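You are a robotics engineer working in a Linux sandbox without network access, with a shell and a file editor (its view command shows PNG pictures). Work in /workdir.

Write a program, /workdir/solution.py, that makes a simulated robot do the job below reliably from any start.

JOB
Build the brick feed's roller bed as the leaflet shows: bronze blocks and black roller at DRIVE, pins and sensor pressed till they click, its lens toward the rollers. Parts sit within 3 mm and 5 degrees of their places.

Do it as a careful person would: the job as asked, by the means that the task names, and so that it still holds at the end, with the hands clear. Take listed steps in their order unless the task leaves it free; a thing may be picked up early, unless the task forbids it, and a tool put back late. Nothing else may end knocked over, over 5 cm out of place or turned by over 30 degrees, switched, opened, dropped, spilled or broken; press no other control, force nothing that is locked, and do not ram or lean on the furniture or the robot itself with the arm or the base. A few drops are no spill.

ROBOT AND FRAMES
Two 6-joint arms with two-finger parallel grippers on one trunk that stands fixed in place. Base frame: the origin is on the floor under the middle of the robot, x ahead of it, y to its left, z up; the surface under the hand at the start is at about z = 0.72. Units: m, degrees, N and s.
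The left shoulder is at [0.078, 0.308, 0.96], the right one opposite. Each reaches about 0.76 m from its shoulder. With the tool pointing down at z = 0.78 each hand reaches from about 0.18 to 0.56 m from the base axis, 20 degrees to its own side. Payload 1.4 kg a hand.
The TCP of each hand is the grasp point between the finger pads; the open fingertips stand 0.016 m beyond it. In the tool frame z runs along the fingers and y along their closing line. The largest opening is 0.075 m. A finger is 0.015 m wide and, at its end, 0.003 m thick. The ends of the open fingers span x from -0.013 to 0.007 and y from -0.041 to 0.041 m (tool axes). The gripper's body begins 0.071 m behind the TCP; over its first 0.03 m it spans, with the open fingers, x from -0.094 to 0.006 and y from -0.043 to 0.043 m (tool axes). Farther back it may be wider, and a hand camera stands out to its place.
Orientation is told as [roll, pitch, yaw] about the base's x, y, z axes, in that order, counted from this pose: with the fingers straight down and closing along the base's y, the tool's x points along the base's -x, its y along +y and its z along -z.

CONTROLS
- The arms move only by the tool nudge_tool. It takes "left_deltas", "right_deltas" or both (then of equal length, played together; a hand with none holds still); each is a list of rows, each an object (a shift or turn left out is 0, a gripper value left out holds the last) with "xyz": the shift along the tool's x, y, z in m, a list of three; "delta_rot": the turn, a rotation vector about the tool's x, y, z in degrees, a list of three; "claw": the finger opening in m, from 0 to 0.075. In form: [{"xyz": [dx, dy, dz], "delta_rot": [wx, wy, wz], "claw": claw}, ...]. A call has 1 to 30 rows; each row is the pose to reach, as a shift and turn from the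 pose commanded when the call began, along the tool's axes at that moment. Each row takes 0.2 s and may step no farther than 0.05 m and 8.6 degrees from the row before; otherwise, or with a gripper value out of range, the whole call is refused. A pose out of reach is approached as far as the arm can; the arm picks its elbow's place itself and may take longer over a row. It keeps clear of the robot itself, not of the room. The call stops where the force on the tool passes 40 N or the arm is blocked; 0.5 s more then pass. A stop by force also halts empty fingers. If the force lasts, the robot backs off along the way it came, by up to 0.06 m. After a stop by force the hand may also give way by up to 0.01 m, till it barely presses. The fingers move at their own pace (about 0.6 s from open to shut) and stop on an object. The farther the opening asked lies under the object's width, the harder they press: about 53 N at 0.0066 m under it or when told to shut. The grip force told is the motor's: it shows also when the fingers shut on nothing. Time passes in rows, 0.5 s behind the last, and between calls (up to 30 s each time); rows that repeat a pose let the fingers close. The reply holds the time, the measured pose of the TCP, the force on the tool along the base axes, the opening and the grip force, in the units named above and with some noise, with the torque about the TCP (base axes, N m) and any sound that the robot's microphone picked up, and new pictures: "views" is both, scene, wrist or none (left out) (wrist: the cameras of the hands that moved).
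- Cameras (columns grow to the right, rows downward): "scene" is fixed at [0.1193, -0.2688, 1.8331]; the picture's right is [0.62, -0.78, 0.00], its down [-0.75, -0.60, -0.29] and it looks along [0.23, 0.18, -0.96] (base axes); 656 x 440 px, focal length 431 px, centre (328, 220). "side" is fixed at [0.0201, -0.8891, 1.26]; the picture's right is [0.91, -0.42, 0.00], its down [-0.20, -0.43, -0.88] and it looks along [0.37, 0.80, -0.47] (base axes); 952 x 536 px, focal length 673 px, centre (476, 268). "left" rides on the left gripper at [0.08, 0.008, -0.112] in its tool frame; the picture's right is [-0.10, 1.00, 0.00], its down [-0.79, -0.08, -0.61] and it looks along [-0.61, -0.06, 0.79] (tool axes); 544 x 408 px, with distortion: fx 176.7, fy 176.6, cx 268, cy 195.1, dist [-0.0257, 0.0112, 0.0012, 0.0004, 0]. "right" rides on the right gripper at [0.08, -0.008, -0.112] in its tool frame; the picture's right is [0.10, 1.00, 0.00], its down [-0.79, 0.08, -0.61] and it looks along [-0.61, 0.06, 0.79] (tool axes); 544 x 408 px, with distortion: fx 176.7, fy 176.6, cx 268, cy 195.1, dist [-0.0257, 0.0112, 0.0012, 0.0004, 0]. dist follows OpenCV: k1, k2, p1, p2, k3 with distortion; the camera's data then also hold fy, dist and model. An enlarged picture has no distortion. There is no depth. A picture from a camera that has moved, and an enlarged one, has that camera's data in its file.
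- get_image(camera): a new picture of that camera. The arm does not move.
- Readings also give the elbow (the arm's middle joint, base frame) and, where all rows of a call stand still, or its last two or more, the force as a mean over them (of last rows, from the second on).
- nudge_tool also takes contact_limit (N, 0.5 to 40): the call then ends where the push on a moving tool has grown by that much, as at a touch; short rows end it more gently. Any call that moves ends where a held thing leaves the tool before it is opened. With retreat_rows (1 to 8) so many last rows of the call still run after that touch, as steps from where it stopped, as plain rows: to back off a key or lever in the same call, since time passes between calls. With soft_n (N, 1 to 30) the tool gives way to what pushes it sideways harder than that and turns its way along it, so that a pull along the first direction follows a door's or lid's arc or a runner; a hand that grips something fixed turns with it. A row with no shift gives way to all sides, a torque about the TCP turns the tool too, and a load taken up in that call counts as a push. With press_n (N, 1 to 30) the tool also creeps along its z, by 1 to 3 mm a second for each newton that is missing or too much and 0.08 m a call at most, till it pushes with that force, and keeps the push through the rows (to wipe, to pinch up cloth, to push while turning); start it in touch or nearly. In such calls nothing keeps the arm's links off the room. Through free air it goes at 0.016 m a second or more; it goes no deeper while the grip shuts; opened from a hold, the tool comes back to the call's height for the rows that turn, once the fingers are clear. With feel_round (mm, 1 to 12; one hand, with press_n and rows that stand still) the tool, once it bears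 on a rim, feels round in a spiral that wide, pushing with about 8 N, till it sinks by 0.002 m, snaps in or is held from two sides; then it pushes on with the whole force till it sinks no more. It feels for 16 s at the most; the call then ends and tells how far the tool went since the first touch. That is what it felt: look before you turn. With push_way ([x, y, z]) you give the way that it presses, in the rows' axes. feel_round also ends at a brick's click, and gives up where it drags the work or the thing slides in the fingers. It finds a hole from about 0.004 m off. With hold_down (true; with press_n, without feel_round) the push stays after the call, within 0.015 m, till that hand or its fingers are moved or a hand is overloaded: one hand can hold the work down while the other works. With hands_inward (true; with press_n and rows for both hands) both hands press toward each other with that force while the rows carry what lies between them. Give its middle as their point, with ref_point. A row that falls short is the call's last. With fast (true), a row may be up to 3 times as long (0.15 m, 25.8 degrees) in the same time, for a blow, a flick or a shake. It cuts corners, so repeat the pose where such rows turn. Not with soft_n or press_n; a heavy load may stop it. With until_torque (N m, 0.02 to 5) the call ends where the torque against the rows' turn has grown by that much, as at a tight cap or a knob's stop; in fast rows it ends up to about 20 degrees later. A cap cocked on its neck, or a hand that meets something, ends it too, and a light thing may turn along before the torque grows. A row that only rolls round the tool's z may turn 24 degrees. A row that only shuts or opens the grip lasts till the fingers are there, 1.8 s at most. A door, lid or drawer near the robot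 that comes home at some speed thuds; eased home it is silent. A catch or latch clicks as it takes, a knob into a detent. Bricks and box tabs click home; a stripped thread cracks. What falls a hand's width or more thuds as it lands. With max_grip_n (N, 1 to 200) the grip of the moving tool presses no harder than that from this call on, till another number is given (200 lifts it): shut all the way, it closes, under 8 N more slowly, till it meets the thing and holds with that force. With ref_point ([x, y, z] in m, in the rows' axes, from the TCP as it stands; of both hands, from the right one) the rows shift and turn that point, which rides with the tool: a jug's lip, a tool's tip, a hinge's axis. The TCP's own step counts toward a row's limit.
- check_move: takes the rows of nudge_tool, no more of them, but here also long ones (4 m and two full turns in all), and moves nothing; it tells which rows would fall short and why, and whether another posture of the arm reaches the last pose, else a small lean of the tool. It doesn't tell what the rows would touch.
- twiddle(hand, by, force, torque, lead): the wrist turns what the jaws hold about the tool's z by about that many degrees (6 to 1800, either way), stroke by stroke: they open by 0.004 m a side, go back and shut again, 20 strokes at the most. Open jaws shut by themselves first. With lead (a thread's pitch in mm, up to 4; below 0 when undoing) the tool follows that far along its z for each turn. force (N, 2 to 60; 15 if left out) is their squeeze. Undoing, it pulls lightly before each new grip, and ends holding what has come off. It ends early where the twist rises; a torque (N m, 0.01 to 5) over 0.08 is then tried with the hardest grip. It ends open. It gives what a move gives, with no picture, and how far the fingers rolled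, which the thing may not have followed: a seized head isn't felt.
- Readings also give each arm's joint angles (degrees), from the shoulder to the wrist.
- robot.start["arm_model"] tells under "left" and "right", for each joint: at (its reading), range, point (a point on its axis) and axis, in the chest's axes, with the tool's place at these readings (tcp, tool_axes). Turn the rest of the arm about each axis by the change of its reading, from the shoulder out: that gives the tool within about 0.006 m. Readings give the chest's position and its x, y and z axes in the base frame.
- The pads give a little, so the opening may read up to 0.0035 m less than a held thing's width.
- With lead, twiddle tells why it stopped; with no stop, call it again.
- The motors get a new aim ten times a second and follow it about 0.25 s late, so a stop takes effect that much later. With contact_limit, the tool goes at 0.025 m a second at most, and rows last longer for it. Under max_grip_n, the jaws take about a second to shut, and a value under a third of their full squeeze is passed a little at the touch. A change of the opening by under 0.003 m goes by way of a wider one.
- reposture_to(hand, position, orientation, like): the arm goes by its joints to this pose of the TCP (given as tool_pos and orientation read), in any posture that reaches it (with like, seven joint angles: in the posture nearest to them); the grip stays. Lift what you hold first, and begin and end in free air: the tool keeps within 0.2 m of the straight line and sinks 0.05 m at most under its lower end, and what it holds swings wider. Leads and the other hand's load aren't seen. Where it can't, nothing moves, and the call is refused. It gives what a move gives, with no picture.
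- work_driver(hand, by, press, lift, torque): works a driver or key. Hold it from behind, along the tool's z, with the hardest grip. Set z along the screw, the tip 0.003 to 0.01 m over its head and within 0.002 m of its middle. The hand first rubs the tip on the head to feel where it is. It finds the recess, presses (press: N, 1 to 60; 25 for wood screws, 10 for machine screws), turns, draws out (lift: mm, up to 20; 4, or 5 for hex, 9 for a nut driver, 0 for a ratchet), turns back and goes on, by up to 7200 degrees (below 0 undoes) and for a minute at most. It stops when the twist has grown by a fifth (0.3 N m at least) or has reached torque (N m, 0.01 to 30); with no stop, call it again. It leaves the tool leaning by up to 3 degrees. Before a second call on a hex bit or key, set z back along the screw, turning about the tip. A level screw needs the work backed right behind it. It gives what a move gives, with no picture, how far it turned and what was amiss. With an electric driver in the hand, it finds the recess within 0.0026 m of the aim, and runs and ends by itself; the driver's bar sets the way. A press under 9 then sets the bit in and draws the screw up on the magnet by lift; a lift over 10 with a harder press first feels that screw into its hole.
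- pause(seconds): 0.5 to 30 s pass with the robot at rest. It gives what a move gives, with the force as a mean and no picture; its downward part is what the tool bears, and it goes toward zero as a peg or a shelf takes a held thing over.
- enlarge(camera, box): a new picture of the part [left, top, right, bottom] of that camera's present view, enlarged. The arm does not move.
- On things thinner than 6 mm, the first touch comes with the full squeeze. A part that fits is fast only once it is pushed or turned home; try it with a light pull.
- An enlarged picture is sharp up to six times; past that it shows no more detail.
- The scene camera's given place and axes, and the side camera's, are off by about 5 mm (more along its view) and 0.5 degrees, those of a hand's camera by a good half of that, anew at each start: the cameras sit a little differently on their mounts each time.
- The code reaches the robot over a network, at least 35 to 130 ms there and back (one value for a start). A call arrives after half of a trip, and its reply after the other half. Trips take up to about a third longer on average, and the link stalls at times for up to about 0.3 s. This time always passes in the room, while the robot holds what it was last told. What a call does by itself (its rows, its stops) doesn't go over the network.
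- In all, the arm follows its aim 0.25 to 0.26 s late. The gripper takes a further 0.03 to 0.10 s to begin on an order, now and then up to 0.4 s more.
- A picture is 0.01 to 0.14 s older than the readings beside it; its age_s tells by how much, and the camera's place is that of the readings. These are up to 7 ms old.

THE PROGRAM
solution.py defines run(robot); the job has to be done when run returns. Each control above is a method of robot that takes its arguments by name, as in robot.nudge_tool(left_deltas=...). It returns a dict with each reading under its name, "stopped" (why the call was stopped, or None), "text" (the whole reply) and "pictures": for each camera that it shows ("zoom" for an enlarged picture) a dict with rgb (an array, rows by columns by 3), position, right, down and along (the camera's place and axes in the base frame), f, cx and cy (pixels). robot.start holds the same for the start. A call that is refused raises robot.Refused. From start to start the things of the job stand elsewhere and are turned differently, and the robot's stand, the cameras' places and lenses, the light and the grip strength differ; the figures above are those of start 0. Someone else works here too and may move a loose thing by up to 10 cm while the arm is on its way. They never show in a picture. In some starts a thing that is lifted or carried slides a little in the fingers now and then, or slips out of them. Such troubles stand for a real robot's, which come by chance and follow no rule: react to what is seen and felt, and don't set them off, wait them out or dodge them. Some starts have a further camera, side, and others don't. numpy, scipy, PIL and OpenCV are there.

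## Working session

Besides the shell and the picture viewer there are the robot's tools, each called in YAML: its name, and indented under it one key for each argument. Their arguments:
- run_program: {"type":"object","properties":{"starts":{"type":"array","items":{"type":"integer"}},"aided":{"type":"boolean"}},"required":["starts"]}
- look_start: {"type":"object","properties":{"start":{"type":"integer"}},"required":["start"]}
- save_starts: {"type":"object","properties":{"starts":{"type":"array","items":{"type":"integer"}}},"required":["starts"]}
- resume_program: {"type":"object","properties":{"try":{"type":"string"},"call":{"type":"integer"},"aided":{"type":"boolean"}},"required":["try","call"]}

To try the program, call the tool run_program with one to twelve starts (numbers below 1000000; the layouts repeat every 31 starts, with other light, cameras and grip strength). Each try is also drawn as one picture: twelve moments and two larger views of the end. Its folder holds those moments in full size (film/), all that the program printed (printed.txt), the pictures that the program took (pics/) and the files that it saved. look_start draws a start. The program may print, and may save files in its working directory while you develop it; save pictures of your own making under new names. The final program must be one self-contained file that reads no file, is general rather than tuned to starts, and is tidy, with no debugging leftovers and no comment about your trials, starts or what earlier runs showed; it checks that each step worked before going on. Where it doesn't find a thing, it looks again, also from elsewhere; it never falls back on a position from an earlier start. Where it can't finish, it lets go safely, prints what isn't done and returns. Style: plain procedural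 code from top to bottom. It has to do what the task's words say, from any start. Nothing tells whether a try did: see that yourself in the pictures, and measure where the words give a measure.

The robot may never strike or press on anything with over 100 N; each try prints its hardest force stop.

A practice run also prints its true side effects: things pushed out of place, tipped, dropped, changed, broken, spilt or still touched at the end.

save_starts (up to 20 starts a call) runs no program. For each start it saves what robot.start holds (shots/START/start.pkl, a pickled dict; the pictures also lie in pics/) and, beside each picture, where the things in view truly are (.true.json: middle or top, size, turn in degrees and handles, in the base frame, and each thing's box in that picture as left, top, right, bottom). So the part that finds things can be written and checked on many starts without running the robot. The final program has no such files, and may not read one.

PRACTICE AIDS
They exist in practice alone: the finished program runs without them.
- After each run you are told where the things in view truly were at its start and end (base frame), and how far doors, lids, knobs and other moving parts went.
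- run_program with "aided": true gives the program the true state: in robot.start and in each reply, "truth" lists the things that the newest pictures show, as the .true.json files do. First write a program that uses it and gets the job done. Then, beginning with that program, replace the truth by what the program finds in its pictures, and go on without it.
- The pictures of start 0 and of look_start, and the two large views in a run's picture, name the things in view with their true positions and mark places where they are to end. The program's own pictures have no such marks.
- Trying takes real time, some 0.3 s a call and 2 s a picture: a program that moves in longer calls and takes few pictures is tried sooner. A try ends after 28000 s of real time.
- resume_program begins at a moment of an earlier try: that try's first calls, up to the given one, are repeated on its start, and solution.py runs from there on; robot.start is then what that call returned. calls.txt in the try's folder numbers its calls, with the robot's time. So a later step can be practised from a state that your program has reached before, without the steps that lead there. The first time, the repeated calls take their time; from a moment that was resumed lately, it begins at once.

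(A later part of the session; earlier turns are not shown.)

```bash
cd /workdir && cat src/scene.py src/survey.py src/room.py
```

```text
# ------------------------------------------------------------------ surveying the bench

def arm_pixels(view):
    """Where the arms and their platform stand in a view."""
    cube, pieces = box(*[(-1, 1)] * 3) * MM, [box((-200, 180), (-420, 420), (720, 865)) * MM]
    for hand, side in SIDE.items():
        q, tool = ARMS[hand]["q"] * DEG, true_pose(hand)
        out = np.array([np.cos(q[0]), -side * np.sin(q[0]), 0])
        shoulder = np.array([0.06, 0.3 * side, 0.96]) + 0.02 * out
        elbow = shoulder + UPPER_ARM * (np.sin(q[1]) * out + np.cos(q[1]) * EZ)
        links = [shoulder - 0.1 * EZ, elbow, carry(tool, (-0.044, 0, -0.24)), carry(tool, (-0.044, 0, -0.06))]
        pieces += [np.vstack([a + 65 * cube, b + 65 * cube]) for a, b in zip(links, links[1:])]
        pieces += [carry(tool, np.vstack([box((-10, 10), (-50, 50), (20,)), CAMERA]) * MM)]
    return silhouette(view, [({"pieces": pieces}, np.eye(4))])


def map_ground(view, camera, blind):
    """A height map of all that a view shows beside the known things: wood, cloth, leaflets and other work."""
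    masks, things = colour_masks(view, camera), WORLD["things"]
    paper, cloth = large_areas(view, masks, blind)
    xy = (np.moveaxis(np.mgrid[:GRID_SIZE[0] // 2, :GRID_SIZE[1] // 2], 0, -1) * 2 + 1) * MM + GRID_CORNER

    def shown(mask, height):
        uv = project(view, np.dstack([xy, BENCH + np.broadcast_to(height, xy.shape[:2]) * MM]))
        return (sample(mask.astype(np.uint8), uv) > 0) & in_view(view, uv)

    per_mm = pixels_per_mm(view, WORLD["frame"]["T"][:3, 3])
    rest = ~(masks["bench"] | blind | paper | cloth | silhouette(view, solids(things), 2.5 * per_mm)) & view["rgb"].any(2)
    wood = cv2.morphologyEx((rest & masks["wood"]).astype(np.uint8), cv2.MORPH_OPEN, disc(per_mm)) > 0
    other = cv2.morphologyEx((rest & ~cv2.dilate(wood.astype(np.uint8), disc(3 * per_mm)).astype(bool)).astype(np.uint8), cv2.MORPH_OPEN, disc(4 * per_mm))
    low = WORLD.setdefault("bar stand", np.zeros(GRID_SIZE, np.float32))
    for thing in things:
        if thing["kind"] == "bar" and abs(thing["T"][2, 3] - BENCH - 13 * MM) < 3 * MM:
            stamp(low, make_shape([box((-135, 135), (-40, 40), (0, 1))], edges=False), thing["T"])
    heights = np.where(low[::2, ::2] > 0, 7.0 * shown(wood, 8), 20.0 * shown(wood, 16))
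    for mask, height in ((other, 45), (cloth, 55)):
        heights = np.maximum(heights, height * (shown(mask, height / 3) | shown(mask, height)))
    for contour in cv2.findContours(paper.astype(np.uint8), cv2.RETR_EXTERNAL, cv2.CHAIN_APPROX_SIMPLE)[0]:
        corners = on_level(view, cv2.approxPolyDP(cv2.convexHull(contour), 3, True)[:, 0], BENCH)[:, :2]
        inward = (np.roll(corners, 1, 0) - corners) @ [[0, 1], [-1, 0]]
        inward *= np.sign(((corners.mean(0) - corners) * inward).sum(1))[:, None]
        front = np.argmax(inward[:, 0])
        slope = np.clip(1.7 * (xy - corners[front]) @ unit(inward[front]) / MM + 5, 0, 270)
        sheet = cv2.drawContours(np.zeros(paper.shape, np.uint8), [contour], 0, 1, -1)
        heights = np.maximum(heights, slope * np.maximum.accumulate(shown(sheet, slope), 0))
    heights[xy[..., 0] < 0.18] = 145
    WORLD["unseen"] = shown(blind | ~view["rgb"].any(2), 20) | ~shown(np.ones_like(blind), 20)
    WORLD["ground"] = cv2.resize(heights.astype(np.float32), GRID_SIZE[::-1], interpolation=cv2.INTER_NEAREST)


def scene_view(robot):
    """A sharp view of the work area, put together from enlarged pictures of the scene camera."""
    wide = make_view(robot.start["pictures"]["scene"])
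    full = np.array(wide["rgb"].shape[1::-1])
    hull = cv2.convexHull(project(wide, AREA).astype(np.float32))
    low, high, size = np.maximum(hull.min((0, 1)), 0), np.minimum(hull.max((0, 1)), full), full / 4
    tiles = []
    for index in np.ndindex(*np.ceil((high - low) / (size - 3)).astype(int)):
        a = np.clip(low + (size - 3) * index, 0, full - size)
        b = a + size
        if cv2.intersectConvexConvex(hull, np.float32([a, (b[0], a[1]), b, (a[0], b[1])]))[0] > 20:
            tiles.append(robot.enlarge(camera="scene", box=[int(v) for v in (*a, *b)])["pictures"]["zoom"])
    return stitch(tiles)


def survey(robot):
    """Finds the frame and every part that is not in its place yet."""
    for hand in SIDE:
        park(robot, hand)
    view = scene_view(robot)
    if "frame" not in WORLD:
        seen = find_frame(view, colour_masks(view, "scene"))
        if seen is None:
            raise Mishap("the frame is not in view")
        level = pose((*seen[:2, 3], BENCH)) @ turn(EZ, np.arctan2(seen[1, 0], seen[0, 0]) / DEG)
        WORLD["frame"] = {"kind": "frame", "shape": FRAME, "T": level}
        WORLD["scene error"] = level @ inverse(seen)
    view["T"] = WORLD["scene error"] @ view["T"]
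    blind, wanted = arm_pixels(view), {name: kind["count"] - len(of_kind(WORLD["built"], name)) for name, kind in KINDS.items()}
    found = find_things(view, "scene", wanted, [WORLD["frame"]] + WORLD["built"], blind)
    WORLD["things"] = [WORLD["frame"]] + [thing for thing in found if not near_any(thing["T"], of_kind(WORLD["mirages"], thing["kind"]), 8)]
    map_ground(view, "scene", blind)


def calibrate(robot, hand):
    """Teaches an arm where it truly is by showing it the frame from several sides."""
    frame, foot = WORLD["frame"], np.array([0.06, 0.3 * SIDE[hand], BENCH])
    way = frame["T"][:3, 3] - foot
    further, seen = np.clip(np.linalg.norm(way) / MM - 560, -80, 60), 0
    for out, up, lean, roll, swing in ((340, 210, 0, 0, 0), (400, 160, 25, 35, -10), (300, 150, -10, -35, 10), (420, 140, 42, -15, 0)):
        travel(robot, hand, pose(foot) @ turn(EZ, np.arctan2(way[1], way[0]) / DEG + swing) @ shift(out + further, 0, up)
               @ turn(EY, -lean) @ turn(EZ, roll) @ pose(axes=DOWN))
        seen += sight(hand, close_view(robot, hand, carry(frame["T"], 0.03 * EZ), 420), frame, spread_of(0.1, 0.02), rounds=3 if seen else 8)
    if seen < 2:
        raise Mishap(f"the {hand} hand's camera does not find the frame")
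    ARMS[hand]["calibrated"] = True


def bring_up(robot, hand):
    """Makes one arm the working one."""
    park(robot, "left" if hand == "right" else "right")
    if not ARMS[hand].get("calibrated"):
        calibrate(robot, hand)


def search_near(robot, hand, name, point, size):
    """Looks round a point with a hand's camera for one more part of a kind, however it lies. True if there is one."""
    view = close_view(robot, hand, point, size)
    fingers = silhouette(view, [(fingers_shape(ARMS[hand]["width"]), true_pose(hand))], 3)
    found = [thing for thing in find_things(view, hand, {name: 1}, WORLD["things"] + WORLD["built"], fingers)
             if thing["sure"] > 0.9 and not near_any(thing["T"], WORLD["things"][1:] + WORLD["built"], 12)]
    WORLD["things"] += found
    return bool(found)


def search_bench(robot, name):
    """Goes over the bench with the hands' cameras until a part of a kind shows."""
    for hand, side in SIDE.items():
        bring_up(robot, hand)
        for x, y, lean, ahead in ((0.33, 0.04, -15, 0.02), (0.45, 0.04, 5, 0.12), (0.5, 0.3, 10, 0.15), (0.33, 0.3, -15, 0.02)):
            travel(robot, hand, pose((x, y * side, BENCH + 0.14)) @ turn(EY, -lean) @ pose(axes=DOWN), 75)
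            if search_near(robot, hand, name, np.array([x + ahead, y * side, BENCH]), 450):
                return
    raise Mishap(f"a {name} is missing")


# ------------------------------------------------------------------ finding things in a view

AREA = box((170, 835), (-640, 480), (1000 * BENCH,)) * MM
WORLD = {"things": [], "built": [], "bench colour": {}, "shunned": [], "mirages": [], "snapped": False}


def silhouette(view, things, grow=0):
    mask = np.zeros(view["rgb"].shape[:2], np.uint8)
    for shape, T in things:
        for piece in shape["pieces"]:
            points = carry(T, piece)
            if ((points - view["T"][:3, 3]) @ view["T"][:3, 2]).min() > 0.01:
                cv2.fillConvexPoly(mask, cv2.convexHull(np.round(16 * project(view, points)).astype(np.int32)), 1, shift=4)
    return grown(mask, grow)


def disc(radius):
    return cv2.getStructuringElement(cv2.MORPH_ELLIPSE, (2 * int(round(radius)) + 1,) * 2)


def grown(mask, radius):
    return cv2.dilate(mask.astype(np.uint8), disc(radius)) > 0


def pixels_per_mm(view, point):
    return view["f"][0] * MM / max((point - view["T"][:3, 3]) @ view["T"][:3, 2], 0.05)


def bench_scale(view):
    return pixels_per_mm(view, on_level(view, np.array(view["rgb"].shape[1::-1]) / 2, BENCH))


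def over_bench(view):
    """The pixels that look at the work area."""
    spots = on_level(view, np.indices(view["rgb"].shape[1::-1], np.float32).T, BENCH)
    return ((spots[..., :2] > AREA.min(0)[:2]) & (spots[..., :2] < AREA.max(0)[:2])).all(2) & ((spots - view["T"][:3, 3]) @ view["T"][:3, 2] > 0)


def crop(view, shape, T, margin):
    """The part of a view round a shape, with a margin in millimetres."""
    uv, border = project(view, corners_of(shape, T)), margin * pixels_per_mm(view, T[:3, 3]) + 8
    h, w = view["rgb"].shape[:2]
    (x0, y0), (x1, y1) = np.clip(uv.min(0) - border, 0, (w - 16, h - 16)).astype(int), np.clip(uv.max(0) + border, 16, (w, h)).astype(int)
    return dict(view, rgb=view["rgb"][y0:max(y1, y0 + 16), x0:max(x1, x0 + 16)], c=view["c"] - (x0, y0), memo={})


def smooth_patches(view):
    """Labels of the patches that no edge crosses; 0 marks the edges."""
    image = cv2.GaussianBlur(tones(view), (0, 0), 1.0)
    slope = np.sqrt((cv2.Sobel(image, cv2.CV_32F, 1, 0) ** 2 + cv2.Sobel(image, cv2.CV_32F, 0, 1) ** 2).max(2)) / 8
    edges = (slope > max(0.8, 3 * np.median(slope[slope > 0]))).astype(np.uint8)
    return cv2.connectedComponents(1 - cv2.morphologyEx(edges, cv2.MORPH_CLOSE, disc(2)), connectivity=4)[1]


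def colour_masks(view, camera):
    """Which pixels have which colour, judged against the green of the bench. Glare counts as bench."""
    if "masks" not in view["memo"]:
        image = np.log(cv2.GaussianBlur(view["rgb"].astype(np.float32), (0, 0), 0.8) + 8)
        u, v, light = image[..., 0] - image[..., 1], image[..., 2] - image[..., 1], image.mean(2)
        if camera not in WORLD["bench colour"]:
            green = (u < -0.03) & (v < -0.03) & (light > 3)
            WORLD["bench colour"][camera] = np.median(u[green]), np.median(v[green])
        u, v = u - WORLD["bench colour"][camera][0], v - WORLD["bench colour"][camera][1]
        green = (np.abs(u) < 0.065) & (v > -0.14) & (v < 0.08)
        patches = smooth_patches(view)
        greenness = np.bincount(patches.ravel(), green.ravel()) / np.maximum(np.bincount(patches.ravel()), 1)
        share, total = (cv2.GaussianBlur(a[::8, ::8].astype(np.float32), (0, 0), 10) for a in (green, green * light))
        light -= cv2.resize((total + 1e-4 * np.median(light)) / (share + 1e-4), light.shape[::-1])
        bench = green | (patches > 0) & (greenness > 0.15)[patches] & (u < 0.25) & ((light > -0.15) | (u < 0.1))
        plain = ~bench & (u > 0) & (u < 0.25) & (v > -0.06) & (v < 0.27)
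        view["memo"]["masks"] = {
            "bench": bench, "steel": plain, "frame": plain & (v > 0.1) & (light > -0.3), "black": plain & (light < -0.15),
            "grey": plain & (u > 0.11) & (v > 0.08) | (light < -0.6) & (u < 0.25) & (v > -0.06),
            "white": plain & (u > 0.1) & ((v < 0.095) & (light > -0.5) | (view["rgb"].min(2) > 215)),
            "wood": (u > 0.23) & (u < 0.55) & (v < 0.01) & (v > -0.36), "red": (u > 0.4) & (v > -0.1),
            "yellow": (u > 0.18) & (u < 0.42) & (v < -0.38), "bronze": (u > 0.22) & (u < 0.75) & (v < -0.3), "cloth": (u > 0.62) & (v < -0.3)}
    return view["memo"]["masks"]


def find_frame(view, masks):
    """The frame's pose as the view tells it, or None."""
    cells = np.stack(np.meshgrid(np.arange(0.25, 0.85, 0.005), np.arange(-0.5, 0.45, 0.005), [BENCH + 0.03], indexing="ij"), -1)[:, :, 0]
    grey = sample(masks["frame"].astype(np.float32), project(view, cells))
    x, y = np.mgrid[-40:41, -40:41] * 5.0
    tries = []
    for yaw in range(-90, 90, 6):
        a, b = np.abs(x * np.cos(yaw * DEG) + y * np.sin(yaw * DEG)), np.abs(y * np.cos(yaw * DEG) - x * np.sin(yaw * DEG))
        fit = cv2.filter2D(grey, -1, 2.0 * ((a < 78) & (b < 135)) - ((a < 100) & (b < 157)), borderType=cv2.BORDER_CONSTANT)
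        tries.append((fit.max(), yaw, cells.reshape(-1, 3)[fit.argmax()]))
    _, yaw, middle = max(tries, key=lambda t: t[0])
    T = pose((*middle[:2], BENCH)) @ turn(EZ, yaw)
    view = crop(view, FRAME, T, 70)
    found = [locate(view, FRAME, T @ turn(EZ, flip), spread_of(7, (0.5, 0.5, 3)), rounds=4) for flip in (0, 180)]
    T, _, share = max(found, key=lambda f: f[2])
    return T if share > 0.6 else None


def stencil(view, kind, T, window, scale):
    """For each colour of a kind, where it shows in a scaled window of the view."""
    low, size = window
    names = sorted(set(kind["colours"]))
    labels = np.zeros(size[::-1], np.uint8)
    pieces = [carry(T, piece) for piece in kind["shape"]["pieces"]]
    for k in np.argsort([-np.linalg.norm(piece.mean(0) - view["T"][:3, 3]) for piece in pieces]):
        hull = cv2.convexHull(np.round(16 * ((project(view, pieces[k]) - low) * scale - 0.5)).astype(np.int32))
        cv2.fillConvexPoly(labels, hull, names.index(kind["colours"][k]) + 1, shift=4)
    return {name: (labels == k + 1).astype(np.float32) for k, name in enumerate(names)}


def match_rests(view, masks, kind, seed):
    """For each way of resting, the pose near the pixel seed whose outline covers most of the right colours."""
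    shape = kind["shape"]
    middle = on_level(view, seed, BENCH + kind["half"] * MM)
    reach = (shape["radius"] + np.linalg.norm(shape["middle"])) / MM
    per_mm = pixels_per_mm(view, middle)
    step = max(0.8, reach / 50)
    scale, half, play = 1 / (step * per_mm), int(1.3 * reach / step), int(0.75 * reach / step)
    to_window = np.array([[scale, 0, half + play - 0.5 - scale * seed[0]], [0, scale, half + play - 0.5 - scale * seed[1]]])
    gain = {name: 2 * cv2.warpAffine(masks[name].view(np.uint8), to_window, (2 * (half + play),) * 2).astype(np.float32) - 1
            for name in kind["colours"]}
    best = []
    for rest in kind["rests"]:
        tries = []
        for yaw in np.arange(0, 360 if len(set(kind["colours"])) > 1 or shape is BLOCK else 180, min(10.0, 300 / reach)):
            T = resting(shape, pose(middle) @ turn(EZ, yaw) @ rest, BENCH + 0.7 * kind.get("stand", 0) * MM)
            T[:3, 3] = on_level(view, seed, T[2, 3])
            drawn = stencil(view, kind, T, (seed - half / scale, (2 * half,) * 2), scale)
            fit = sum(cv2.matchTemplate(gain[name], drawn[name], cv2.TM_CCORR) * (1 + 3 * (name != kind["colours"][0]) * (name != "steel"))
                      for name in drawn)
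            T[:3, 3] = on_level(view, seed + (np.array(cv2.minMaxLoc(fit)[3]) - play) / scale, T[2, 3])
            tries.append((fit.max(), fit.max() / sum(d.sum() for d in drawn.values()), T))
        best.append(max(tries, key=lambda t: t[0]))
    return [(gained / max(b[0] for b in best), filled, T) for gained, filled, T in best if filled > 0.25]


def set_down(view, shape, T, others):
    """Slides a pose along the line of sight until the shape lies on something; None if nothing would hold it."""
    way = view["T"][:3, 3] - T[:3, 3]
    body = shape["pieces"][0] if shape is PIN else np.vstack([*shape["pieces"], shape["points"][::5]])

    def sunk(lift):
        points = carry(pose(way / way[2] * lift * MM) @ T, body)
        return min([points[:, 2].min() - BENCH + 1.5 * MM] + [depth_in(other, carry(inverse(at), points)).min() for other, at in others]) < -2 * MM

    lift = next((lift for lift in range(90) if not sunk(lift)), 0)
    return pose(way / way[2] * (lift + 2 * (lift > 0)) * MM) @ T if sunk(lift - 12) else None


def ray_spread(view, T, aside, along, tilt, yaw):
    """The covariance of a pose that is less sure along the line of sight (millimetres and degrees)."""
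    way = np.r_[unit(view["T"][:3, 3] - T[:3, 3]), 0, 0, 0] * along * MM
    return spread_in(spread_of((aside, aside, 0.5), (tilt, tilt, yaw)) + np.outer(way, way), pose(T[:3, 3]), T)


def fit_at(view, masks, name, seed, others):
    """The thing of a kind that best explains the view near the pixel seed, or None."""
    kind, fits = KINDS[name], []
    shape, reach = kind["shape"], kind["shape"]["radius"] / MM
    for gained, filled, T in match_rests(view, masks, kind, seed):
        askew = np.abs(T[2, :3]).max() < 0.99
        usual = 0.06 * (T[2, 2] > 0.9) * (shape is not PIN) - 0.04 * askew
        T = set_down(view, shape, T, others) if gained > 0.7 else None
        if T is not None:
            spread = ray_spread(view, T, max(1.5, reach / 30), 1 + 0.4 * kind.get("stand", 0) + 2 * askew, 1 + 7 * askew, min(6, 200 / reach))
            T, _, share = locate(crop(view, shape, T, 25), shape, T, spread, others, 1 + (reach > 60))
            fits.append((share + 0.5 * gained + usual, {"kind": name, "shape": shape, "T": T, "sure": share + 0.5 * min(filled, 0.8)}))
    return max(fits, key=lambda f: f[0])[1] if fits else None


def find_kind(view, masks, name, count, others, least):
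    """Up to count things of a kind that the masks show, the surest first."""
    kind, masks, found = KINDS[name], dict(masks), []
    per_mm = bench_scale(view)
    size = int(1.3 * kind["half"] * per_mm) | 1
    length = int(max(size, kind["shape"]["radius"] / MM * per_mm)) | 1
    colour = masks[kind["colours"][0]].astype(np.float32)
    dense = cv2.blur(colour, (size, size))
    merit = (dense > 0.5) * (2 + 3 * dense + 2 * cv2.blur(colour, (length, length)) - 6 * cv2.blur(colour, (4 * length, 4 * length)))
    for _ in range(count + 20):
        _, top, _, seed = cv2.minMaxLoc(merit)
        if top <= 0 or sum(thing["sure"] > 1.15 for thing in found) >= count:
            break
        cv2.circle(merit, seed, max(size, length // 3), 0, -1)
        thing = fit_at(view, masks, name, np.array(seed, float), others + solids(found))
        if thing and thing["sure"] > least:
            found.append(thing)
            covered = silhouette(view, solids([thing]), per_mm)
            merit[covered] = 0
            masks.update({key: masks[key] & ~covered for key in kind["colours"]})
    return sorted(found, key=lambda thing: -thing["sure"])[:count]


def large_areas(view, masks, blind):
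    """The pixels of the leaflets and of cloth."""
    per_mm = bench_scale(view) / 2
    areas, inside = [], over_bench(view)
    for mask, least, sides in ((masks["white"] & inside, 30, 4), (masks["cloth"], 15, 8)):
        small = cv2.morphologyEx((mask & ~blind)[::2, ::2].astype(np.uint8), cv2.MORPH_CLOSE, disc(2 * per_mm))
        cv2.drawContours(small, cv2.findContours(small, cv2.RETR_EXTERNAL, cv2.CHAIN_APPROX_SIMPLE)[0], -1, 1, -1)
        whole = np.zeros_like(small)
        for contour in cv2.findContours(cv2.morphologyEx(small, cv2.MORPH_OPEN, disc(least * per_mm)), cv2.RETR_EXTERNAL, cv2.CHAIN_APPROX_SIMPLE)[0]:
            hull = cv2.convexHull(contour)
            simple = [cv2.approxPolyN(hull, n) for n in range(sides, min(len(hull), 9))]
            cv2.fillConvexPoly(whole, next((p for p in simple if cv2.contourArea(p) < 1.03 * cv2.contourArea(hull)), hull), 1)
        areas.append(cv2.resize(cv2.dilate(whole, disc(1)), mask.shape[::-1], interpolation=cv2.INTER_NEAREST) > 0)
    return areas


def find_things(view, camera, wanted, known, blind):
    """The wanted things {kind: count} in a view, apart from the known ones and outside the blind pixels."""
    masks = colour_masks(view, camera)
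    paper, cloth = large_areas(view, masks, blind)
    free = over_bench(view) & ~(blind | paper | cloth)
    free &= ~silhouette(view, solids(t for t in known if t["kind"] not in ("frame", "holder")), 2)
    on_frame = silhouette(view, solids(t for t in known if t["kind"] == "frame"), 2)
    found = []
    for bleed, (name, count) in itertools.product((0, 6), wanted.items()):
        count -= sum(thing["kind"] == name for thing in found)
        if count > 0:
            left = {key: masks[key] & free & ~(on_frame & (key in ("steel", "black", "grey") and not bleed)) for key in KINDS[name]["colours"]}
            if bleed:
                left = {key: grown(mask, bleed * bench_scale(view)) & free & (mask | ~masks["bench"]) for key, mask in left.items()}
            new = find_kind(view, left, name, count, solids(known + found), 1.0 if bleed else 0.78)
            found += new
            if name != "holder":
                free &= ~silhouette(view, solids(new), 2)
    return found


# ------------------------------------------------------------------ the hand's shape and the room it has

FINGER = [np.array([(x, y, z) for z, far, thick in rows for x in (7, far) for y in (0.5, 0.5 + thick)], float)
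          for rows in (((16, -6, 2.7), (-11.5, -35, 7.5)), ((-11.5, -35, 7.5), (-32, -55, 16)), ((-32, -55, 16), (-47, -100, 23), (-66, -100, 25)))]
PALM = [box((-104, 14), (-54, 54), (-94, -62)), rod([(-205, 42), (-94, 42)], at=(-44, 0, 0), sides=10),
        box((-135, -44), (-45, 45), (-215, -135)), box((0, 80), (-14, 14), (-135, -112))]
CAMERA = carry(turn(EY, -38), box(*[(-15.5, 15.5)] * 3)) + (88, 0, -121)
GRID_CORNER, GRID_SIZE = np.array([0.0, -0.85]), (1000, 1700)
MARGINS = (-2, 0, 1.5, 3, 5, 8)


def skin(piece, spacing):
    """Points on the edges and faces of a convex piece, its corners first."""
    rng, points = np.random.default_rng(0), [piece * MM, make_shape([piece], step=spacing)["points"]]
    for a, b, c in piece[ConvexHull(piece).simplices]:
        count = int(np.linalg.norm(np.cross(b - a, c - a)) / (5 * spacing ** 2))
        points.append(rng.dirichlet((1, 1, 1), count) @ np.array([a, b, c]) * MM)
    return np.vstack(points)


FINGER_SKIN = np.vstack([skin(piece, spacing) for piece, spacing in zip(FINGER, (4, 8, 14))])
BODY_SKIN = {hand: np.vstack([skin(piece, 22) for piece in PALM] + [skin(CAMERA + 8.5 * side * EY, 10)]) for hand, side in SIDE.items()}


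def hand_points(hand, width):
    finger = FINGER_SKIN + EY * width / 2 * MM
    return np.vstack([finger, finger * (1, -1, 1), BODY_SKIN[hand]])


def fingers_shape(width):
    return make_shape([(piece + EY * width / 2) * (1, side, 1) for piece in FINGER for side in (-1, 1)], edges=False)


def cells_of(points):
    return np.clip(((points[..., :2] - GRID_CORNER) / MM).astype(np.int32), 0, np.array(GRID_SIZE, np.int32) - 1)


def stamp(heights, shape, T):
    """Raises a height map (millimetres over the bench) to the top of a shape."""
    back = inverse(T)
    for piece, planes in zip(shape["pieces"], np.split(shape["planes"], shape["first"][1:])):
        cells = cells_of(carry(T, piece))
        window = tuple(slice(a, b + 1) for a, b in zip(cells.min(0), cells.max(0)))
        xy = (np.moveaxis(np.mgrid[window], 0, -1) + 0.5) * MM + GRID_CORNER
        a, b, c, d = (planes @ back).T
        level = -(xy[..., :1] * a + xy[..., 1:] * b + d) / np.where(np.abs(c) < 1e-6, 1e-6, c)
        top, bottom = level[..., c > -1e-6].min(-1), level[..., c <= -1e-6].max(-1)
        heights[window] = np.maximum(heights[window], np.where(top >= bottom, (top - BENCH) / MM, 0))


def obstacles(without=None):
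    """Height maps of all that stands on the bench but one thing, grown by each of the margins."""
    heights = WORLD["ground"].copy()
    for thing in WORLD["things"]:
        if thing is not without:
            stamp(heights, thing["shape"], thing["T"])
    maps = [(cv2.dilate if margin > 0 else cv2.erode)(heights, disc(abs(margin))) for margin in MARGINS]
    return np.stack([h + np.where(h > 0, margin / 2, min(1, 1 + margin)) for h, margin in zip(maps, MARGINS)], -1).astype(np.float32)


def headroom(maps, poses, points):
    """For each pose and each margin, how many millimetres the points stay above the obstacles."""
    out = []
    for chunk in np.array_split(np.float32(poses), 1 + len(poses) * len(points) // 400000):
        world = np.float32(points) @ chunk[:, :3, :3].transpose(0, 2, 1) + chunk[:, None, :3, 3]
        cells = cells_of(world)
        out.append((((world[..., 2:] - BENCH) / MM) - maps[cells[..., 0], cells[..., 1]]).min(1))
    return np.vstack(out)
```

```bash
cd /workdir && cat src/geo.py src/see.py src/hooks.py
```

```text
import itertools

import cv2
import numpy as np
from scipy.spatial import ConvexHull
from scipy.spatial.transform import Rotation

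MM = 0.001
DEG = np.pi / 180
EX, EY, EZ = np.eye(3)


# ------------------------------------------------------------------ poses

def pose(position=(0, 0, 0), axes=np.eye(3)):
    T = np.eye(4)
    T[:3, :3], T[:3, 3] = axes, position
    return T


def turn(axis, degrees):
    return pose(axes=Rotation.from_rotvec(np.asarray(axis, float) * degrees * DEG).as_matrix())


def shift(x=0.0, y=0.0, z=0.0):
    """A shift given in millimetres."""
    return pose(np.array([x, y, z], float) * MM)


def inverse(T):
    return pose(-T[:3, :3].T @ T[:3, 3], T[:3, :3].T)


def carry(T, points):
    return np.asarray(points) @ T[:3, :3].T + T[:3, 3]


def twist_pose(twist):
    return pose(twist[:3], Rotation.from_rotvec(twist[3:]).as_matrix())


def pose_twist(T):
    return np.r_[T[:3, 3], Rotation.from_matrix(T[:3, :3]).as_rotvec()]


def unit(v):
    return v / (np.linalg.norm(v, axis=-1, keepdims=True) + 1e-12)


# ------------------------------------------------------------------ shapes (in millimetres)

def box(x, y, z):
    return np.array(list(itertools.product(x, y, z)), float)


def rod(profile, axis=2, at=(0, 0, 0), sides=24):
    """A turned piece from (place along the axis, radius) pairs."""
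    a = np.arange(sides) * 2 * np.pi / sides
    points = np.vstack([np.c_[r * np.cos(a), r * np.sin(a), np.full(sides, h)] for h, r in profile])
    return np.roll(points, axis + 1, axis=1) + at


def ring(x, y, z, radius, sides=12):
    a = np.arange(sides + 1) * 2 * np.pi / sides
    return np.c_[x + radius * np.cos(a), y + radius * np.sin(a), np.full(sides + 1, z)]


def depth_in(shape, points):
    """Distance of points from each convex piece of a shape; below zero inside."""
    return np.maximum.reduceat(points @ shape["planes"][:, :3].T + shape["planes"][:, 3], shape["first"], axis=1)


def make_shape(pieces, lines=(), step=2.0, edges=True):
    """Convex pieces and drawn lines, with sample points along every edge that can show."""
    planes, first, rows = [], [], []
    for piece in pieces:
        hull = ConvexHull(piece * MM)
        first.append(sum(map(len, planes)))
        planes.append(hull.equations[np.unique(np.round(hull.equations, 5), axis=0, return_index=True)[1]])
        for face, others in enumerate(hull.neighbors if edges else ()):
            for corner, other in enumerate(others):
                n1, n2 = hull.equations[face, :3], hull.equations[other, :3]
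                if other > face and n1 @ n2 < 0.9999:
                    rows.append((*hull.points[np.delete(hull.simplices[face], corner)], n1, n2, False))
    for line in lines:
        rows += [(a * MM, b * MM, EZ, EZ, True) for a, b in zip(line[:-1], line[1:])]
    shape = {"planes": np.vstack(planes), "first": np.array(first), "pieces": [p * MM for p in pieces]}
    corners = np.vstack(shape["pieces"])
    shape["middle"] = (corners.min(0) + corners.max(0)) / 2
    shape["radius"] = np.linalg.norm(corners - shape["middle"], axis=1).max()
    if not edges:
        return shape
    samples = []
    for a, b, n1, n2, drawn in rows:
        count = max(1, int(np.linalg.norm(b - a) / (step * MM)))
        samples += [np.r_[a + (b - a) * (k + 0.5) / count, unit(b - a), n1, n2, drawn] for k in range(count)]
    s = np.array(samples)
    points, tangent, n1, n2, drawn = s[:, :3], s[:, 3:6], s[:, 6:9], s[:, 9:12], s[:, 12] > 0
    rounded = (n1 * n2).sum(1) > np.cos(33 * DEG)
    across = np.cross(tangent, n1)
    filled = sum(depth_in(shape, points + 0.2 * MM * (np.cos(a) * n1 + np.sin(a) * across)).min(1) < 0
                 for a in (np.arange(16) + 0.31) * np.pi / 8)
    keep = drawn | np.where(rounded, filled <= 8, (filled != 8) & (filled < 15))
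    shape.update(points=points[keep], tangent=tangent[keep], n1=n1[keep], n2=n2[keep], rounded=(rounded & ~drawn)[keep])
    return shape


def joined(things, origin):
    """One shape, told at the pose origin, from several (shape, pose) things."""
    placed = [(shape, inverse(origin) @ T) for shape, T in things]
    whole = make_shape([carry(T, piece) / MM for shape, T in placed for piece in shape["pieces"]], edges=False)
    whole.update({key: np.vstack([shape[key] @ T[:3, :3].T for shape, T in placed]) for key in ("tangent", "n1", "n2")})
    return dict(whole, points=np.vstack([carry(T, shape["points"]) for shape, T in placed]), rounded=np.hstack([shape["rounded"] for shape, _ in placed]))


def hidden(eye, points, things):
    """Which points one of the (shape, pose) things hides from the eye."""
    out = np.zeros(len(points), bool)
    for shape, T in things:
        back = inverse(T)
        e, p = carry(back, eye), carry(back, points)
        way = unit(e - p)
        to_middle = shape["middle"] - p
        near = np.flatnonzero(~out & (np.linalg.norm(np.cross(to_middle, way), axis=1) < shape["radius"]))
        if not len(near):
            continue
        normal, offset = shape["planes"][:, :3], shape["planes"][:, 3] + 0.05 * MM
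        gap, rate = (p[near] + 0.4 * MM * way[near]) @ normal.T + offset, (e - p[near]) @ normal.T
        t = -gap / np.where(np.abs(rate) < 1e-12, 1e-12, rate)
        enter = np.maximum.reduceat(np.where(rate < 0, t, 0), shape["first"], axis=1)
        leave = np.minimum.reduceat(np.where(rate >= 0, t, 1), shape["first"], axis=1)
        out[near] = (np.maximum(enter, 0) < np.minimum(leave, 1)).any(1)
    return out


# ------------------------------------------------------------------ pictures

def camera_pose(picture):
    u, _, vt = np.linalg.svd(np.c_[picture["right"], picture["down"], picture["along"]])
    return pose(picture["position"], u @ vt)


def make_view(picture, T=None):
    """A picture with the pose T that its camera is believed to have."""
    return {"rgb": picture["rgb"], "T": camera_pose(picture) if T is None else T, "dist": picture.get("dist"),
            "f": np.array([picture["f"], picture.get("fy", picture["f"])]),
            "c": np.array([picture["cx"], picture["cy"]]) - 0.5, "memo": {}}


def project(view, points):
    q = carry(inverse(view["T"]), points)
    xy = q[..., :2] / np.maximum(q[..., 2:], 1e-3)
    if view["dist"] is not None:
        k1, k2, p1, p2 = view["dist"][:4]
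        x, y = np.moveaxis(np.clip(xy, -3, 3), -1, 0)
        r2 = x * x + y * y
        radial = 1 + k1 * r2 + k2 * r2 * r2
        xy = np.stack([x * radial + 2 * p1 * x * y + p2 * (r2 + 2 * x * x),
                       y * radial + p1 * (r2 + 2 * y * y) + 2 * p2 * x * y], -1)
    return xy * view["f"] + view["c"]


def on_level(view, pixels, z):
    """Where the rays through pixels of an undistorted view meet the level z."""
    xy = (np.asarray(pixels, float) - view["c"]) / view["f"]
    rays = np.concatenate([xy, np.ones_like(xy[..., :1])], -1) @ view["T"][:3, :3].T
    return view["T"][:3, 3] + rays * (z - view["T"][2, 3]) / rays[..., 2:]


def in_view(view, uv, margin=3):
    h, w = view["rgb"].shape[:2]
    return (uv[..., 0] > margin) & (uv[..., 0] < w - 1 - margin) & (uv[..., 1] > margin) & (uv[..., 1] < h - 1 - margin)


def sample(image, uv):
    uv = uv.astype(np.float32)
    return cv2.remap(image, uv[..., 0], uv[..., 1], cv2.INTER_LINEAR, borderMode=cv2.BORDER_REPLICATE)


def tones(view):
    """The picture on a scale where dark and bright edges weigh alike."""
    if "tones" not in view["memo"]:
        view["memo"]["tones"] = 100 * np.log(cv2.GaussianBlur(view["rgb"].astype(np.float32), (0, 0), 0.7) + 60)
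    return view["memo"]["tones"]


def edge_distances(view):
    """For each of 12 directions, how far each pixel is from an edge that runs that way."""
    if "edges" not in view["memo"]:
        image = tones(view)
        gx, gy = cv2.Sobel(image, cv2.CV_32F, 1, 0) / 8, cv2.Sobel(image, cv2.CV_32F, 0, 1) / 8
        angle = 0.5 * np.arctan2(2 * (gx * gy).mean(2), (gx * gx - gy * gy).mean(2))
        size = np.sqrt((gx * gx + gy * gy).mean(2))
        floor = max(1.2, 2.6 * np.median(size))
        thin = cv2.Canny((50 * size * np.cos(angle)).astype(np.int16), (50 * size * np.sin(angle)).astype(np.int16),
                         50 * floor, 75 * floor, L2gradient=True) > 0
        maps = [cv2.distanceTransform((~(thin & (np.abs(np.sin(angle - k * np.pi / 12)) < 0.29))).astype(np.uint8),
                                      cv2.DIST_L2, 3) for k in range(12)]
        view["memo"]["edges"] = np.minimum(np.array(maps), 100)
        view["memo"]["floor"] = floor
    return view["memo"]["edges"]


def outline(view, shape, T, others, most=600):
    """The visible edge points of a shape at T: their indices, pixels, picture normals and pixel motion per twist."""
    eye = view["T"][:3, 3]
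    to_eye = carry(inverse(T), eye) - shape["points"]
    show = ~shape["rounded"] | ((to_eye * shape["n1"]).sum(1) * (to_eye * shape["n2"]).sum(1) < 0)
    show &= np.abs((unit(to_eye) * shape["tangent"]).sum(1)) < 0.97
    world = carry(T, shape["points"])
    show &= in_view(view, project(view, world)) & ((world - eye) @ view["T"][:3, 2] > 0.02)
    index = np.flatnonzero(show)
    if len(index) > 3 * most:
        index = np.sort(np.random.default_rng(0).choice(index, 3 * most, replace=False))
    index = index[~hidden(eye, world[index], [(shape, T)] + list(others))]
    index = index[np.linspace(0, len(index) - 1, min(most, len(index))).astype(int)]
    local, world = shape["points"][index], world[index]
    uv = project(view, world)
    slope = np.stack([(project(view, world + 1e-4 * axis) - uv) / 1e-4 for axis in T[:3, :3].T], -1)
    along = unit(np.einsum("nij,nj->ni", slope, shape["tangent"][index]))
    return {"index": index, "uv": uv, "normal": np.c_[-along[:, 1], along[:, 0]], "local": local,
            "motion": np.concatenate([slope, np.cross(local[:, None, :], slope)], 2)}


def edge_offsets(view, line, reach):
    """Offsets and strengths of the edges found along each normal of an outline."""
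    edge_distances(view)
    steps = np.arange(-reach - 1, reach + 1.1, 0.5)
    normal = line["normal"]
    grid = line["uv"][:, None, :] + steps[None, :, None] * normal[:, None, :]
    along = np.c_[normal[:, 1], -normal[:, 0]][:, None, :]
    profile = sum(sample(tones(view), grid + k * along) for k in (-1.0, 0.0, 1.0)) / 3
    size = np.sqrt(((profile[:, 2:] - profile[:, :-2]) ** 2).mean(2))
    a, b, c = size[:, :-2], size[:, 1:-1], size[:, 2:]
    peak = (b >= a) & (b > c) & (b > view["memo"]["floor"])
    offset = steps[2:-2] + 0.25 * (a - c) / np.minimum(a - 2 * b + c, -1e-6) * peak
    return offset, peak * b / (b + 4)


def search_pose(view, shape, T, spread, others, rng, count=1500):
    """A coarse search round T, among twists of covariance spread, for the pose whose edges lie on the picture's."""
    maps = edge_distances(view)
    line = outline(view, shape, T, others, 260)
    if len(line["uv"]) < 12:
        return T
    root = np.linalg.cholesky(spread + 1e-14 * np.eye(6))
    way = np.round(np.arctan2(line["normal"][:, 1], line["normal"][:, 0]) / (np.pi / 12)).astype(int) % 12
    reach = np.einsum("nij,jk->nik", line["motion"], root)
    size = np.sqrt((reach ** 2).sum((1, 2)).mean())
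    h, w = maps.shape[1:]
    tries = rng.normal(size=(count, 6)) * 1.2
    tries[0] = 0
    metric = np.einsum("nij,nik->jk", reach, reach) / len(reach)
    values, axes = np.linalg.eigh(metric)
    width = max(size / 3, 1.5)
    while True:
        twists = tries @ root.T
        moved = line["local"] @ Rotation.from_rotvec(twists[:, 3:]).as_matrix().transpose(0, 2, 1) + twists[:, None, :3]
        uv = np.round(project(view, carry(T, moved))).astype(int)
        gap = maps[way, np.clip(uv[..., 1], 0, h - 1), np.clip(uv[..., 0], 0, w - 1)]
        score = (in_view(view, uv, 0) / (1 + (gap / width) ** 2)).mean(1) - 0.003 * (tries ** 2).sum(1)
        order = np.argsort(-score)
        if width <= 1.5:
            return T @ twist_pose(twists[order[0]])
        best = tries[order[:count // 25]]
        width = max(width * 0.7, 1.49)
        jitter = rng.normal(size=(count, 6)) * np.minimum(0.45, 0.8 * width / np.sqrt(np.maximum(values, 1e-9))) @ axes.T
        jitter[:len(best)] = 0
        tries = np.tile(best, (25, 1)) + jitter


def refine_pose(views, shape, T, centre, spread, others, widths=(2.5, 1.5, 1.0, 0.7)):
    """Pulls the edges of a shape onto those of the views. Gives the pose, its covariance and the share of edges met."""
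    prior = np.linalg.inv(spread + 1e-14 * np.eye(6))
    share, cover = 0.0, spread
    for width in widths:
        lines = [(view, outline(view, shape, T, others)) for view in views]
        lines = [(view, line) for view, line in lines if len(line["uv"]) > 5]
        if not lines:
            return T, spread, 0.0
        J = np.vstack([np.einsum("ni,nij->nj", line["normal"], line["motion"]) for _, line in lines])
        offset, strength = map(np.vstack, zip(*[edge_offsets(view, line, int(3 * width) + 1) for view, line in lines]))
        back, step = pose_twist(inverse(T) @ centre), np.zeros(6)
        for _ in range(6):
            weight = strength * np.exp(-0.5 * ((offset - (J @ step)[:, None]) / width) ** 2)
            total = weight.sum(1)
            aim = (weight * offset).sum(1) / (total + 1e-9)
            trust = total / (total + 0.15) / width ** 2 * min(0.5, 40 / len(J) ** 0.85)
            cover = np.linalg.inv(J.T @ (J * trust[:, None]) + prior)
            step = cover @ (J.T @ (trust * aim) + prior @ back)
        T = T @ twist_pose(step)
        share = float((total > 0.15).mean())
    return T, cover, share


def locate(view, shape, T, spread, others=(), rounds=2):
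    """The pose of a shape that is expected at T, as the best of a few searches."""
    found = [refine_pose([view], shape, T, T, spread, others)]
    for seed in range(rounds):
        start = search_pose(view, shape, T, spread, others, np.random.default_rng(seed))
        found.append(refine_pose([view], shape, start, T, spread, others))
    prior = np.linalg.inv(spread + 1e-14 * np.eye(6))
    away = [pose_twist(inverse(T) @ f[0]) for f in found]
    return found[int(np.argmax([f[2] - 0.002 * a @ prior @ a for f, a in zip(found, away)]))]


def spread_of(mm, degrees):
    return np.diag(np.r_[np.broadcast_to(mm, 3) * MM, np.broadcast_to(degrees, 3) * DEG] ** 2)


def spread_in(spread, source, target):
    """A covariance of twists at the pose source, told at the pose target."""
    T = inverse(target) @ source
    R = T[:3, :3]
    A = np.block([[R, np.cross(T[:3, 3], R.T).T], [np.zeros((3, 3)), R]])
    return A @ spread @ A.T


def stitch(tiles):
    """One view from enlarged pictures of a camera that stood still."""
    views = [make_view(tile) for tile in tiles]
    T, f = views[0]["T"], views[0]["f"]
    maps = [np.diag([*f, 1]) @ T[:3, :3].T @ v["T"][:3, :3] @ np.linalg.inv([[v["f"][0], 0, v["c"][0]], [0, v["f"][1], v["c"][1]], [0, 0, 1]])
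            for v in views]
    h, w = views[0]["rgb"].shape[:2]
    corners = np.vstack([cv2.perspectiveTransform(np.float64([[(0, 0), (w - 1, h - 1)]]), H)[0] for H in maps])
    low = corners.min(0)
    size = tuple(np.ceil(corners.max(0) - low).astype(int))
    inside = np.pad(np.ones((h - 4, w - 4), np.float32), 2)
    total, weight = 0.0, 1e-6
    for v, H in zip(views, maps):
        H = np.array([[1, 0, -low[0]], [0, 1, -low[1]], [0, 0, 1]]) @ H
        share = cv2.warpPerspective(inside, H, size)[..., None]
        total, weight = total + share * cv2.warpPerspective(v["rgb"], H, size, flags=cv2.INTER_CUBIC), weight + share
    return {"rgb": np.round(total / weight).astype(np.uint8), "T": T, "f": f, "c": -low, "dist": None, "memo": {}}


# ---- development hooks (not part of the final program)
import time as _time, traceback as _tb, pickle as _pickle, os as _os
_LOG = open('log.txt', 'w', buffering=1); _N = {'call': 0, 'pic': 0, 't0': _time.time()}
np.set_printoptions(suppress=True, linewidth=220, precision=1)
def _f(x):
    if isinstance(x, np.ndarray) and x.shape == (4, 4): return str(pose_twist(x) / np.r_[[MM] * 3, [DEG] * 3])
    return '%.2f' % x if isinstance(x, (float, np.floating)) else str(x)
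def log(*a): print(_N['call'], *map(_f, a), file=_LOG)
def note(what, D, T=None):
    if T is not None: R = pose(axes=T[:3, :3]); D = R @ D @ inverse(R)
    log(what, D)
class _Proxy:
    def __init__(s, r): s.r = r; s.start = r.start; s.Refused = r.Refused
    def __getattr__(s, name):
        def call(**k):
            r = getattr(s.r, name)(**k); _N['call'] += 1
            if 'truth' in r: _N['truth'] = r['truth']
            if name != 'enlarge':
                h = k.get('hand') or ('left' if 'left_deltas' in k else 'right')
                o = {a: b for a, b in k.items() if 'deltas' not in a and a not in ('position', 'orientation', 'like', 'hand')}
                if o or r.get('stopped') or any(w in r['text'] for w in ('click', 'thud', 'crack', 'sound', 'heard')):
                    log('  >', name, h[0], o, 'F', np.array(r[h + '_force']), 'w', 1000 * r[h + '_width'], 'g', r[h + '_grip_force'], 'STOP' if r['stopped'] else '',
                        ' | '.join(l for l in r['text'].split('\n') if not l.startswith(('left_', 'right_', 'chest', 'truth', '- ', 'time', 'left joints', 'right joints')))[:420])
                _RAW.append((_N['call'], name, k, {a: b for a, b in r.items() if a not in ('pictures', 'truth')}, {g: (ARMS[g].get('aim'), ARMS[g]['droop'].copy()) for g in ARMS}))
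            return r
        return call
_RAW = []
def _draw(view, shape, T, others, im, col):
    for u in outline(view, shape, T, others, 900)['uv']:
        x, y = np.round(u).astype(int); im[y, x] = col
_locate = locate
def locate(view, shape, T, spread, others=(), rounds=2):
    out = _locate(view, shape, T, spread, others, rounds)
    if view['rgb'].shape[1] == 544 and 400 < view['rgb'].shape[0] < 415:
        name = next((k for k in KINDS if KINDS[k]['shape'] is shape), 'tips' if shape is TIPS else 'frame').split()[-1]
        im = (255 * (view['rgb'][:, :, ::-1] / 255.) ** 0.75).astype(np.uint8); _draw(view, shape, out[0], others, im, (255, 0, 255))
        _N['pic'] += 1; cv2.imwrite('o%04d_%d_%s.jpg' % (_N['call'], _N['pic'] % 10, name), im, [cv2.IMWRITE_JPEG_QUALITY, 93])
        R = pose(axes=T[:3, :3]); log('  see', name, out[2], R @ inverse(T) @ out[0] @ inverse(R))
        _SEEN.append((_N['call'], name, {k: v for k, v in view.items() if k not in ('memo', 'rgb')}, T, spread, [({k: s[k] for k in ('planes', 'first', 'middle', 'radius', 'pieces')}, t) for s, t in others if np.linalg.norm(t[:3, 3] - T[:3, 3]) < 0.22 + s['radius']], out))
    return out
_SEEN = []
def _strip(ts): return [{k: v for k, v in t.items() if k != 'shape'} for t in ts]
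def checkpoint():
    W = dict(WORLD, things=_strip(WORLD['things']), built=_strip(WORLD['built']), mirages=_strip(WORLD['mirages'])); W.pop('frame')
    import zlib; open('state%d.z' % _N['call'], 'wb').write(zlib.compress(_pickle.dumps((W, {h: dict(a, lens=dict(a['lens'], memo={}, rgb=a['lens']['rgb'] * 0)) for h, a in ARMS.items()}, _N['scene'])), 1)); log('checkpoint')
def resume():
    if not RESUME: return False
    import zlib, base64; W, A, _N['scene'] = _pickle.loads(zlib.decompress(base64.b64decode(RESUME))); WORLD.update(W); ARMS.update(A)
    for t in WORLD['things'] + WORLD['built'] + WORLD['mirages']: t['shape'] = FRAME if t['kind'] == 'frame' else KINDS[t['kind']]['shape']
    fr = WORLD['frame'] = WORLD['things'][0]; _N['proxy'].start = dict(_N['proxy'].start, pictures={'scene': _N['scene']}); _N['call'] = RESUME_CALL
    for t in WORLD['built']: fr['shape'] = joined(solids([fr, t]), fr['T'])
    return True
_run = run
def run(robot):
    _N['proxy'] = _Proxy(robot)
    if not RESUME: _N['scene'] = dict(robot.start['pictures']['scene']); _N['scene']['rgb'] = _N['scene']['rgb'] * 0
    try: _run(_N['proxy'])
    except BaseException: log(_tb.format_exc()); print('crash')
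    log('end', _time.time() - _N['t0']); _pickle.dump((_RAW, _SEEN, WORLD.get('frame', {}).get('T')), open('raw.pkl', 'wb'))
def dev_steps(steps): return DEV_STEPS(steps) if 'DEV_STEPS' in globals() else steps
```

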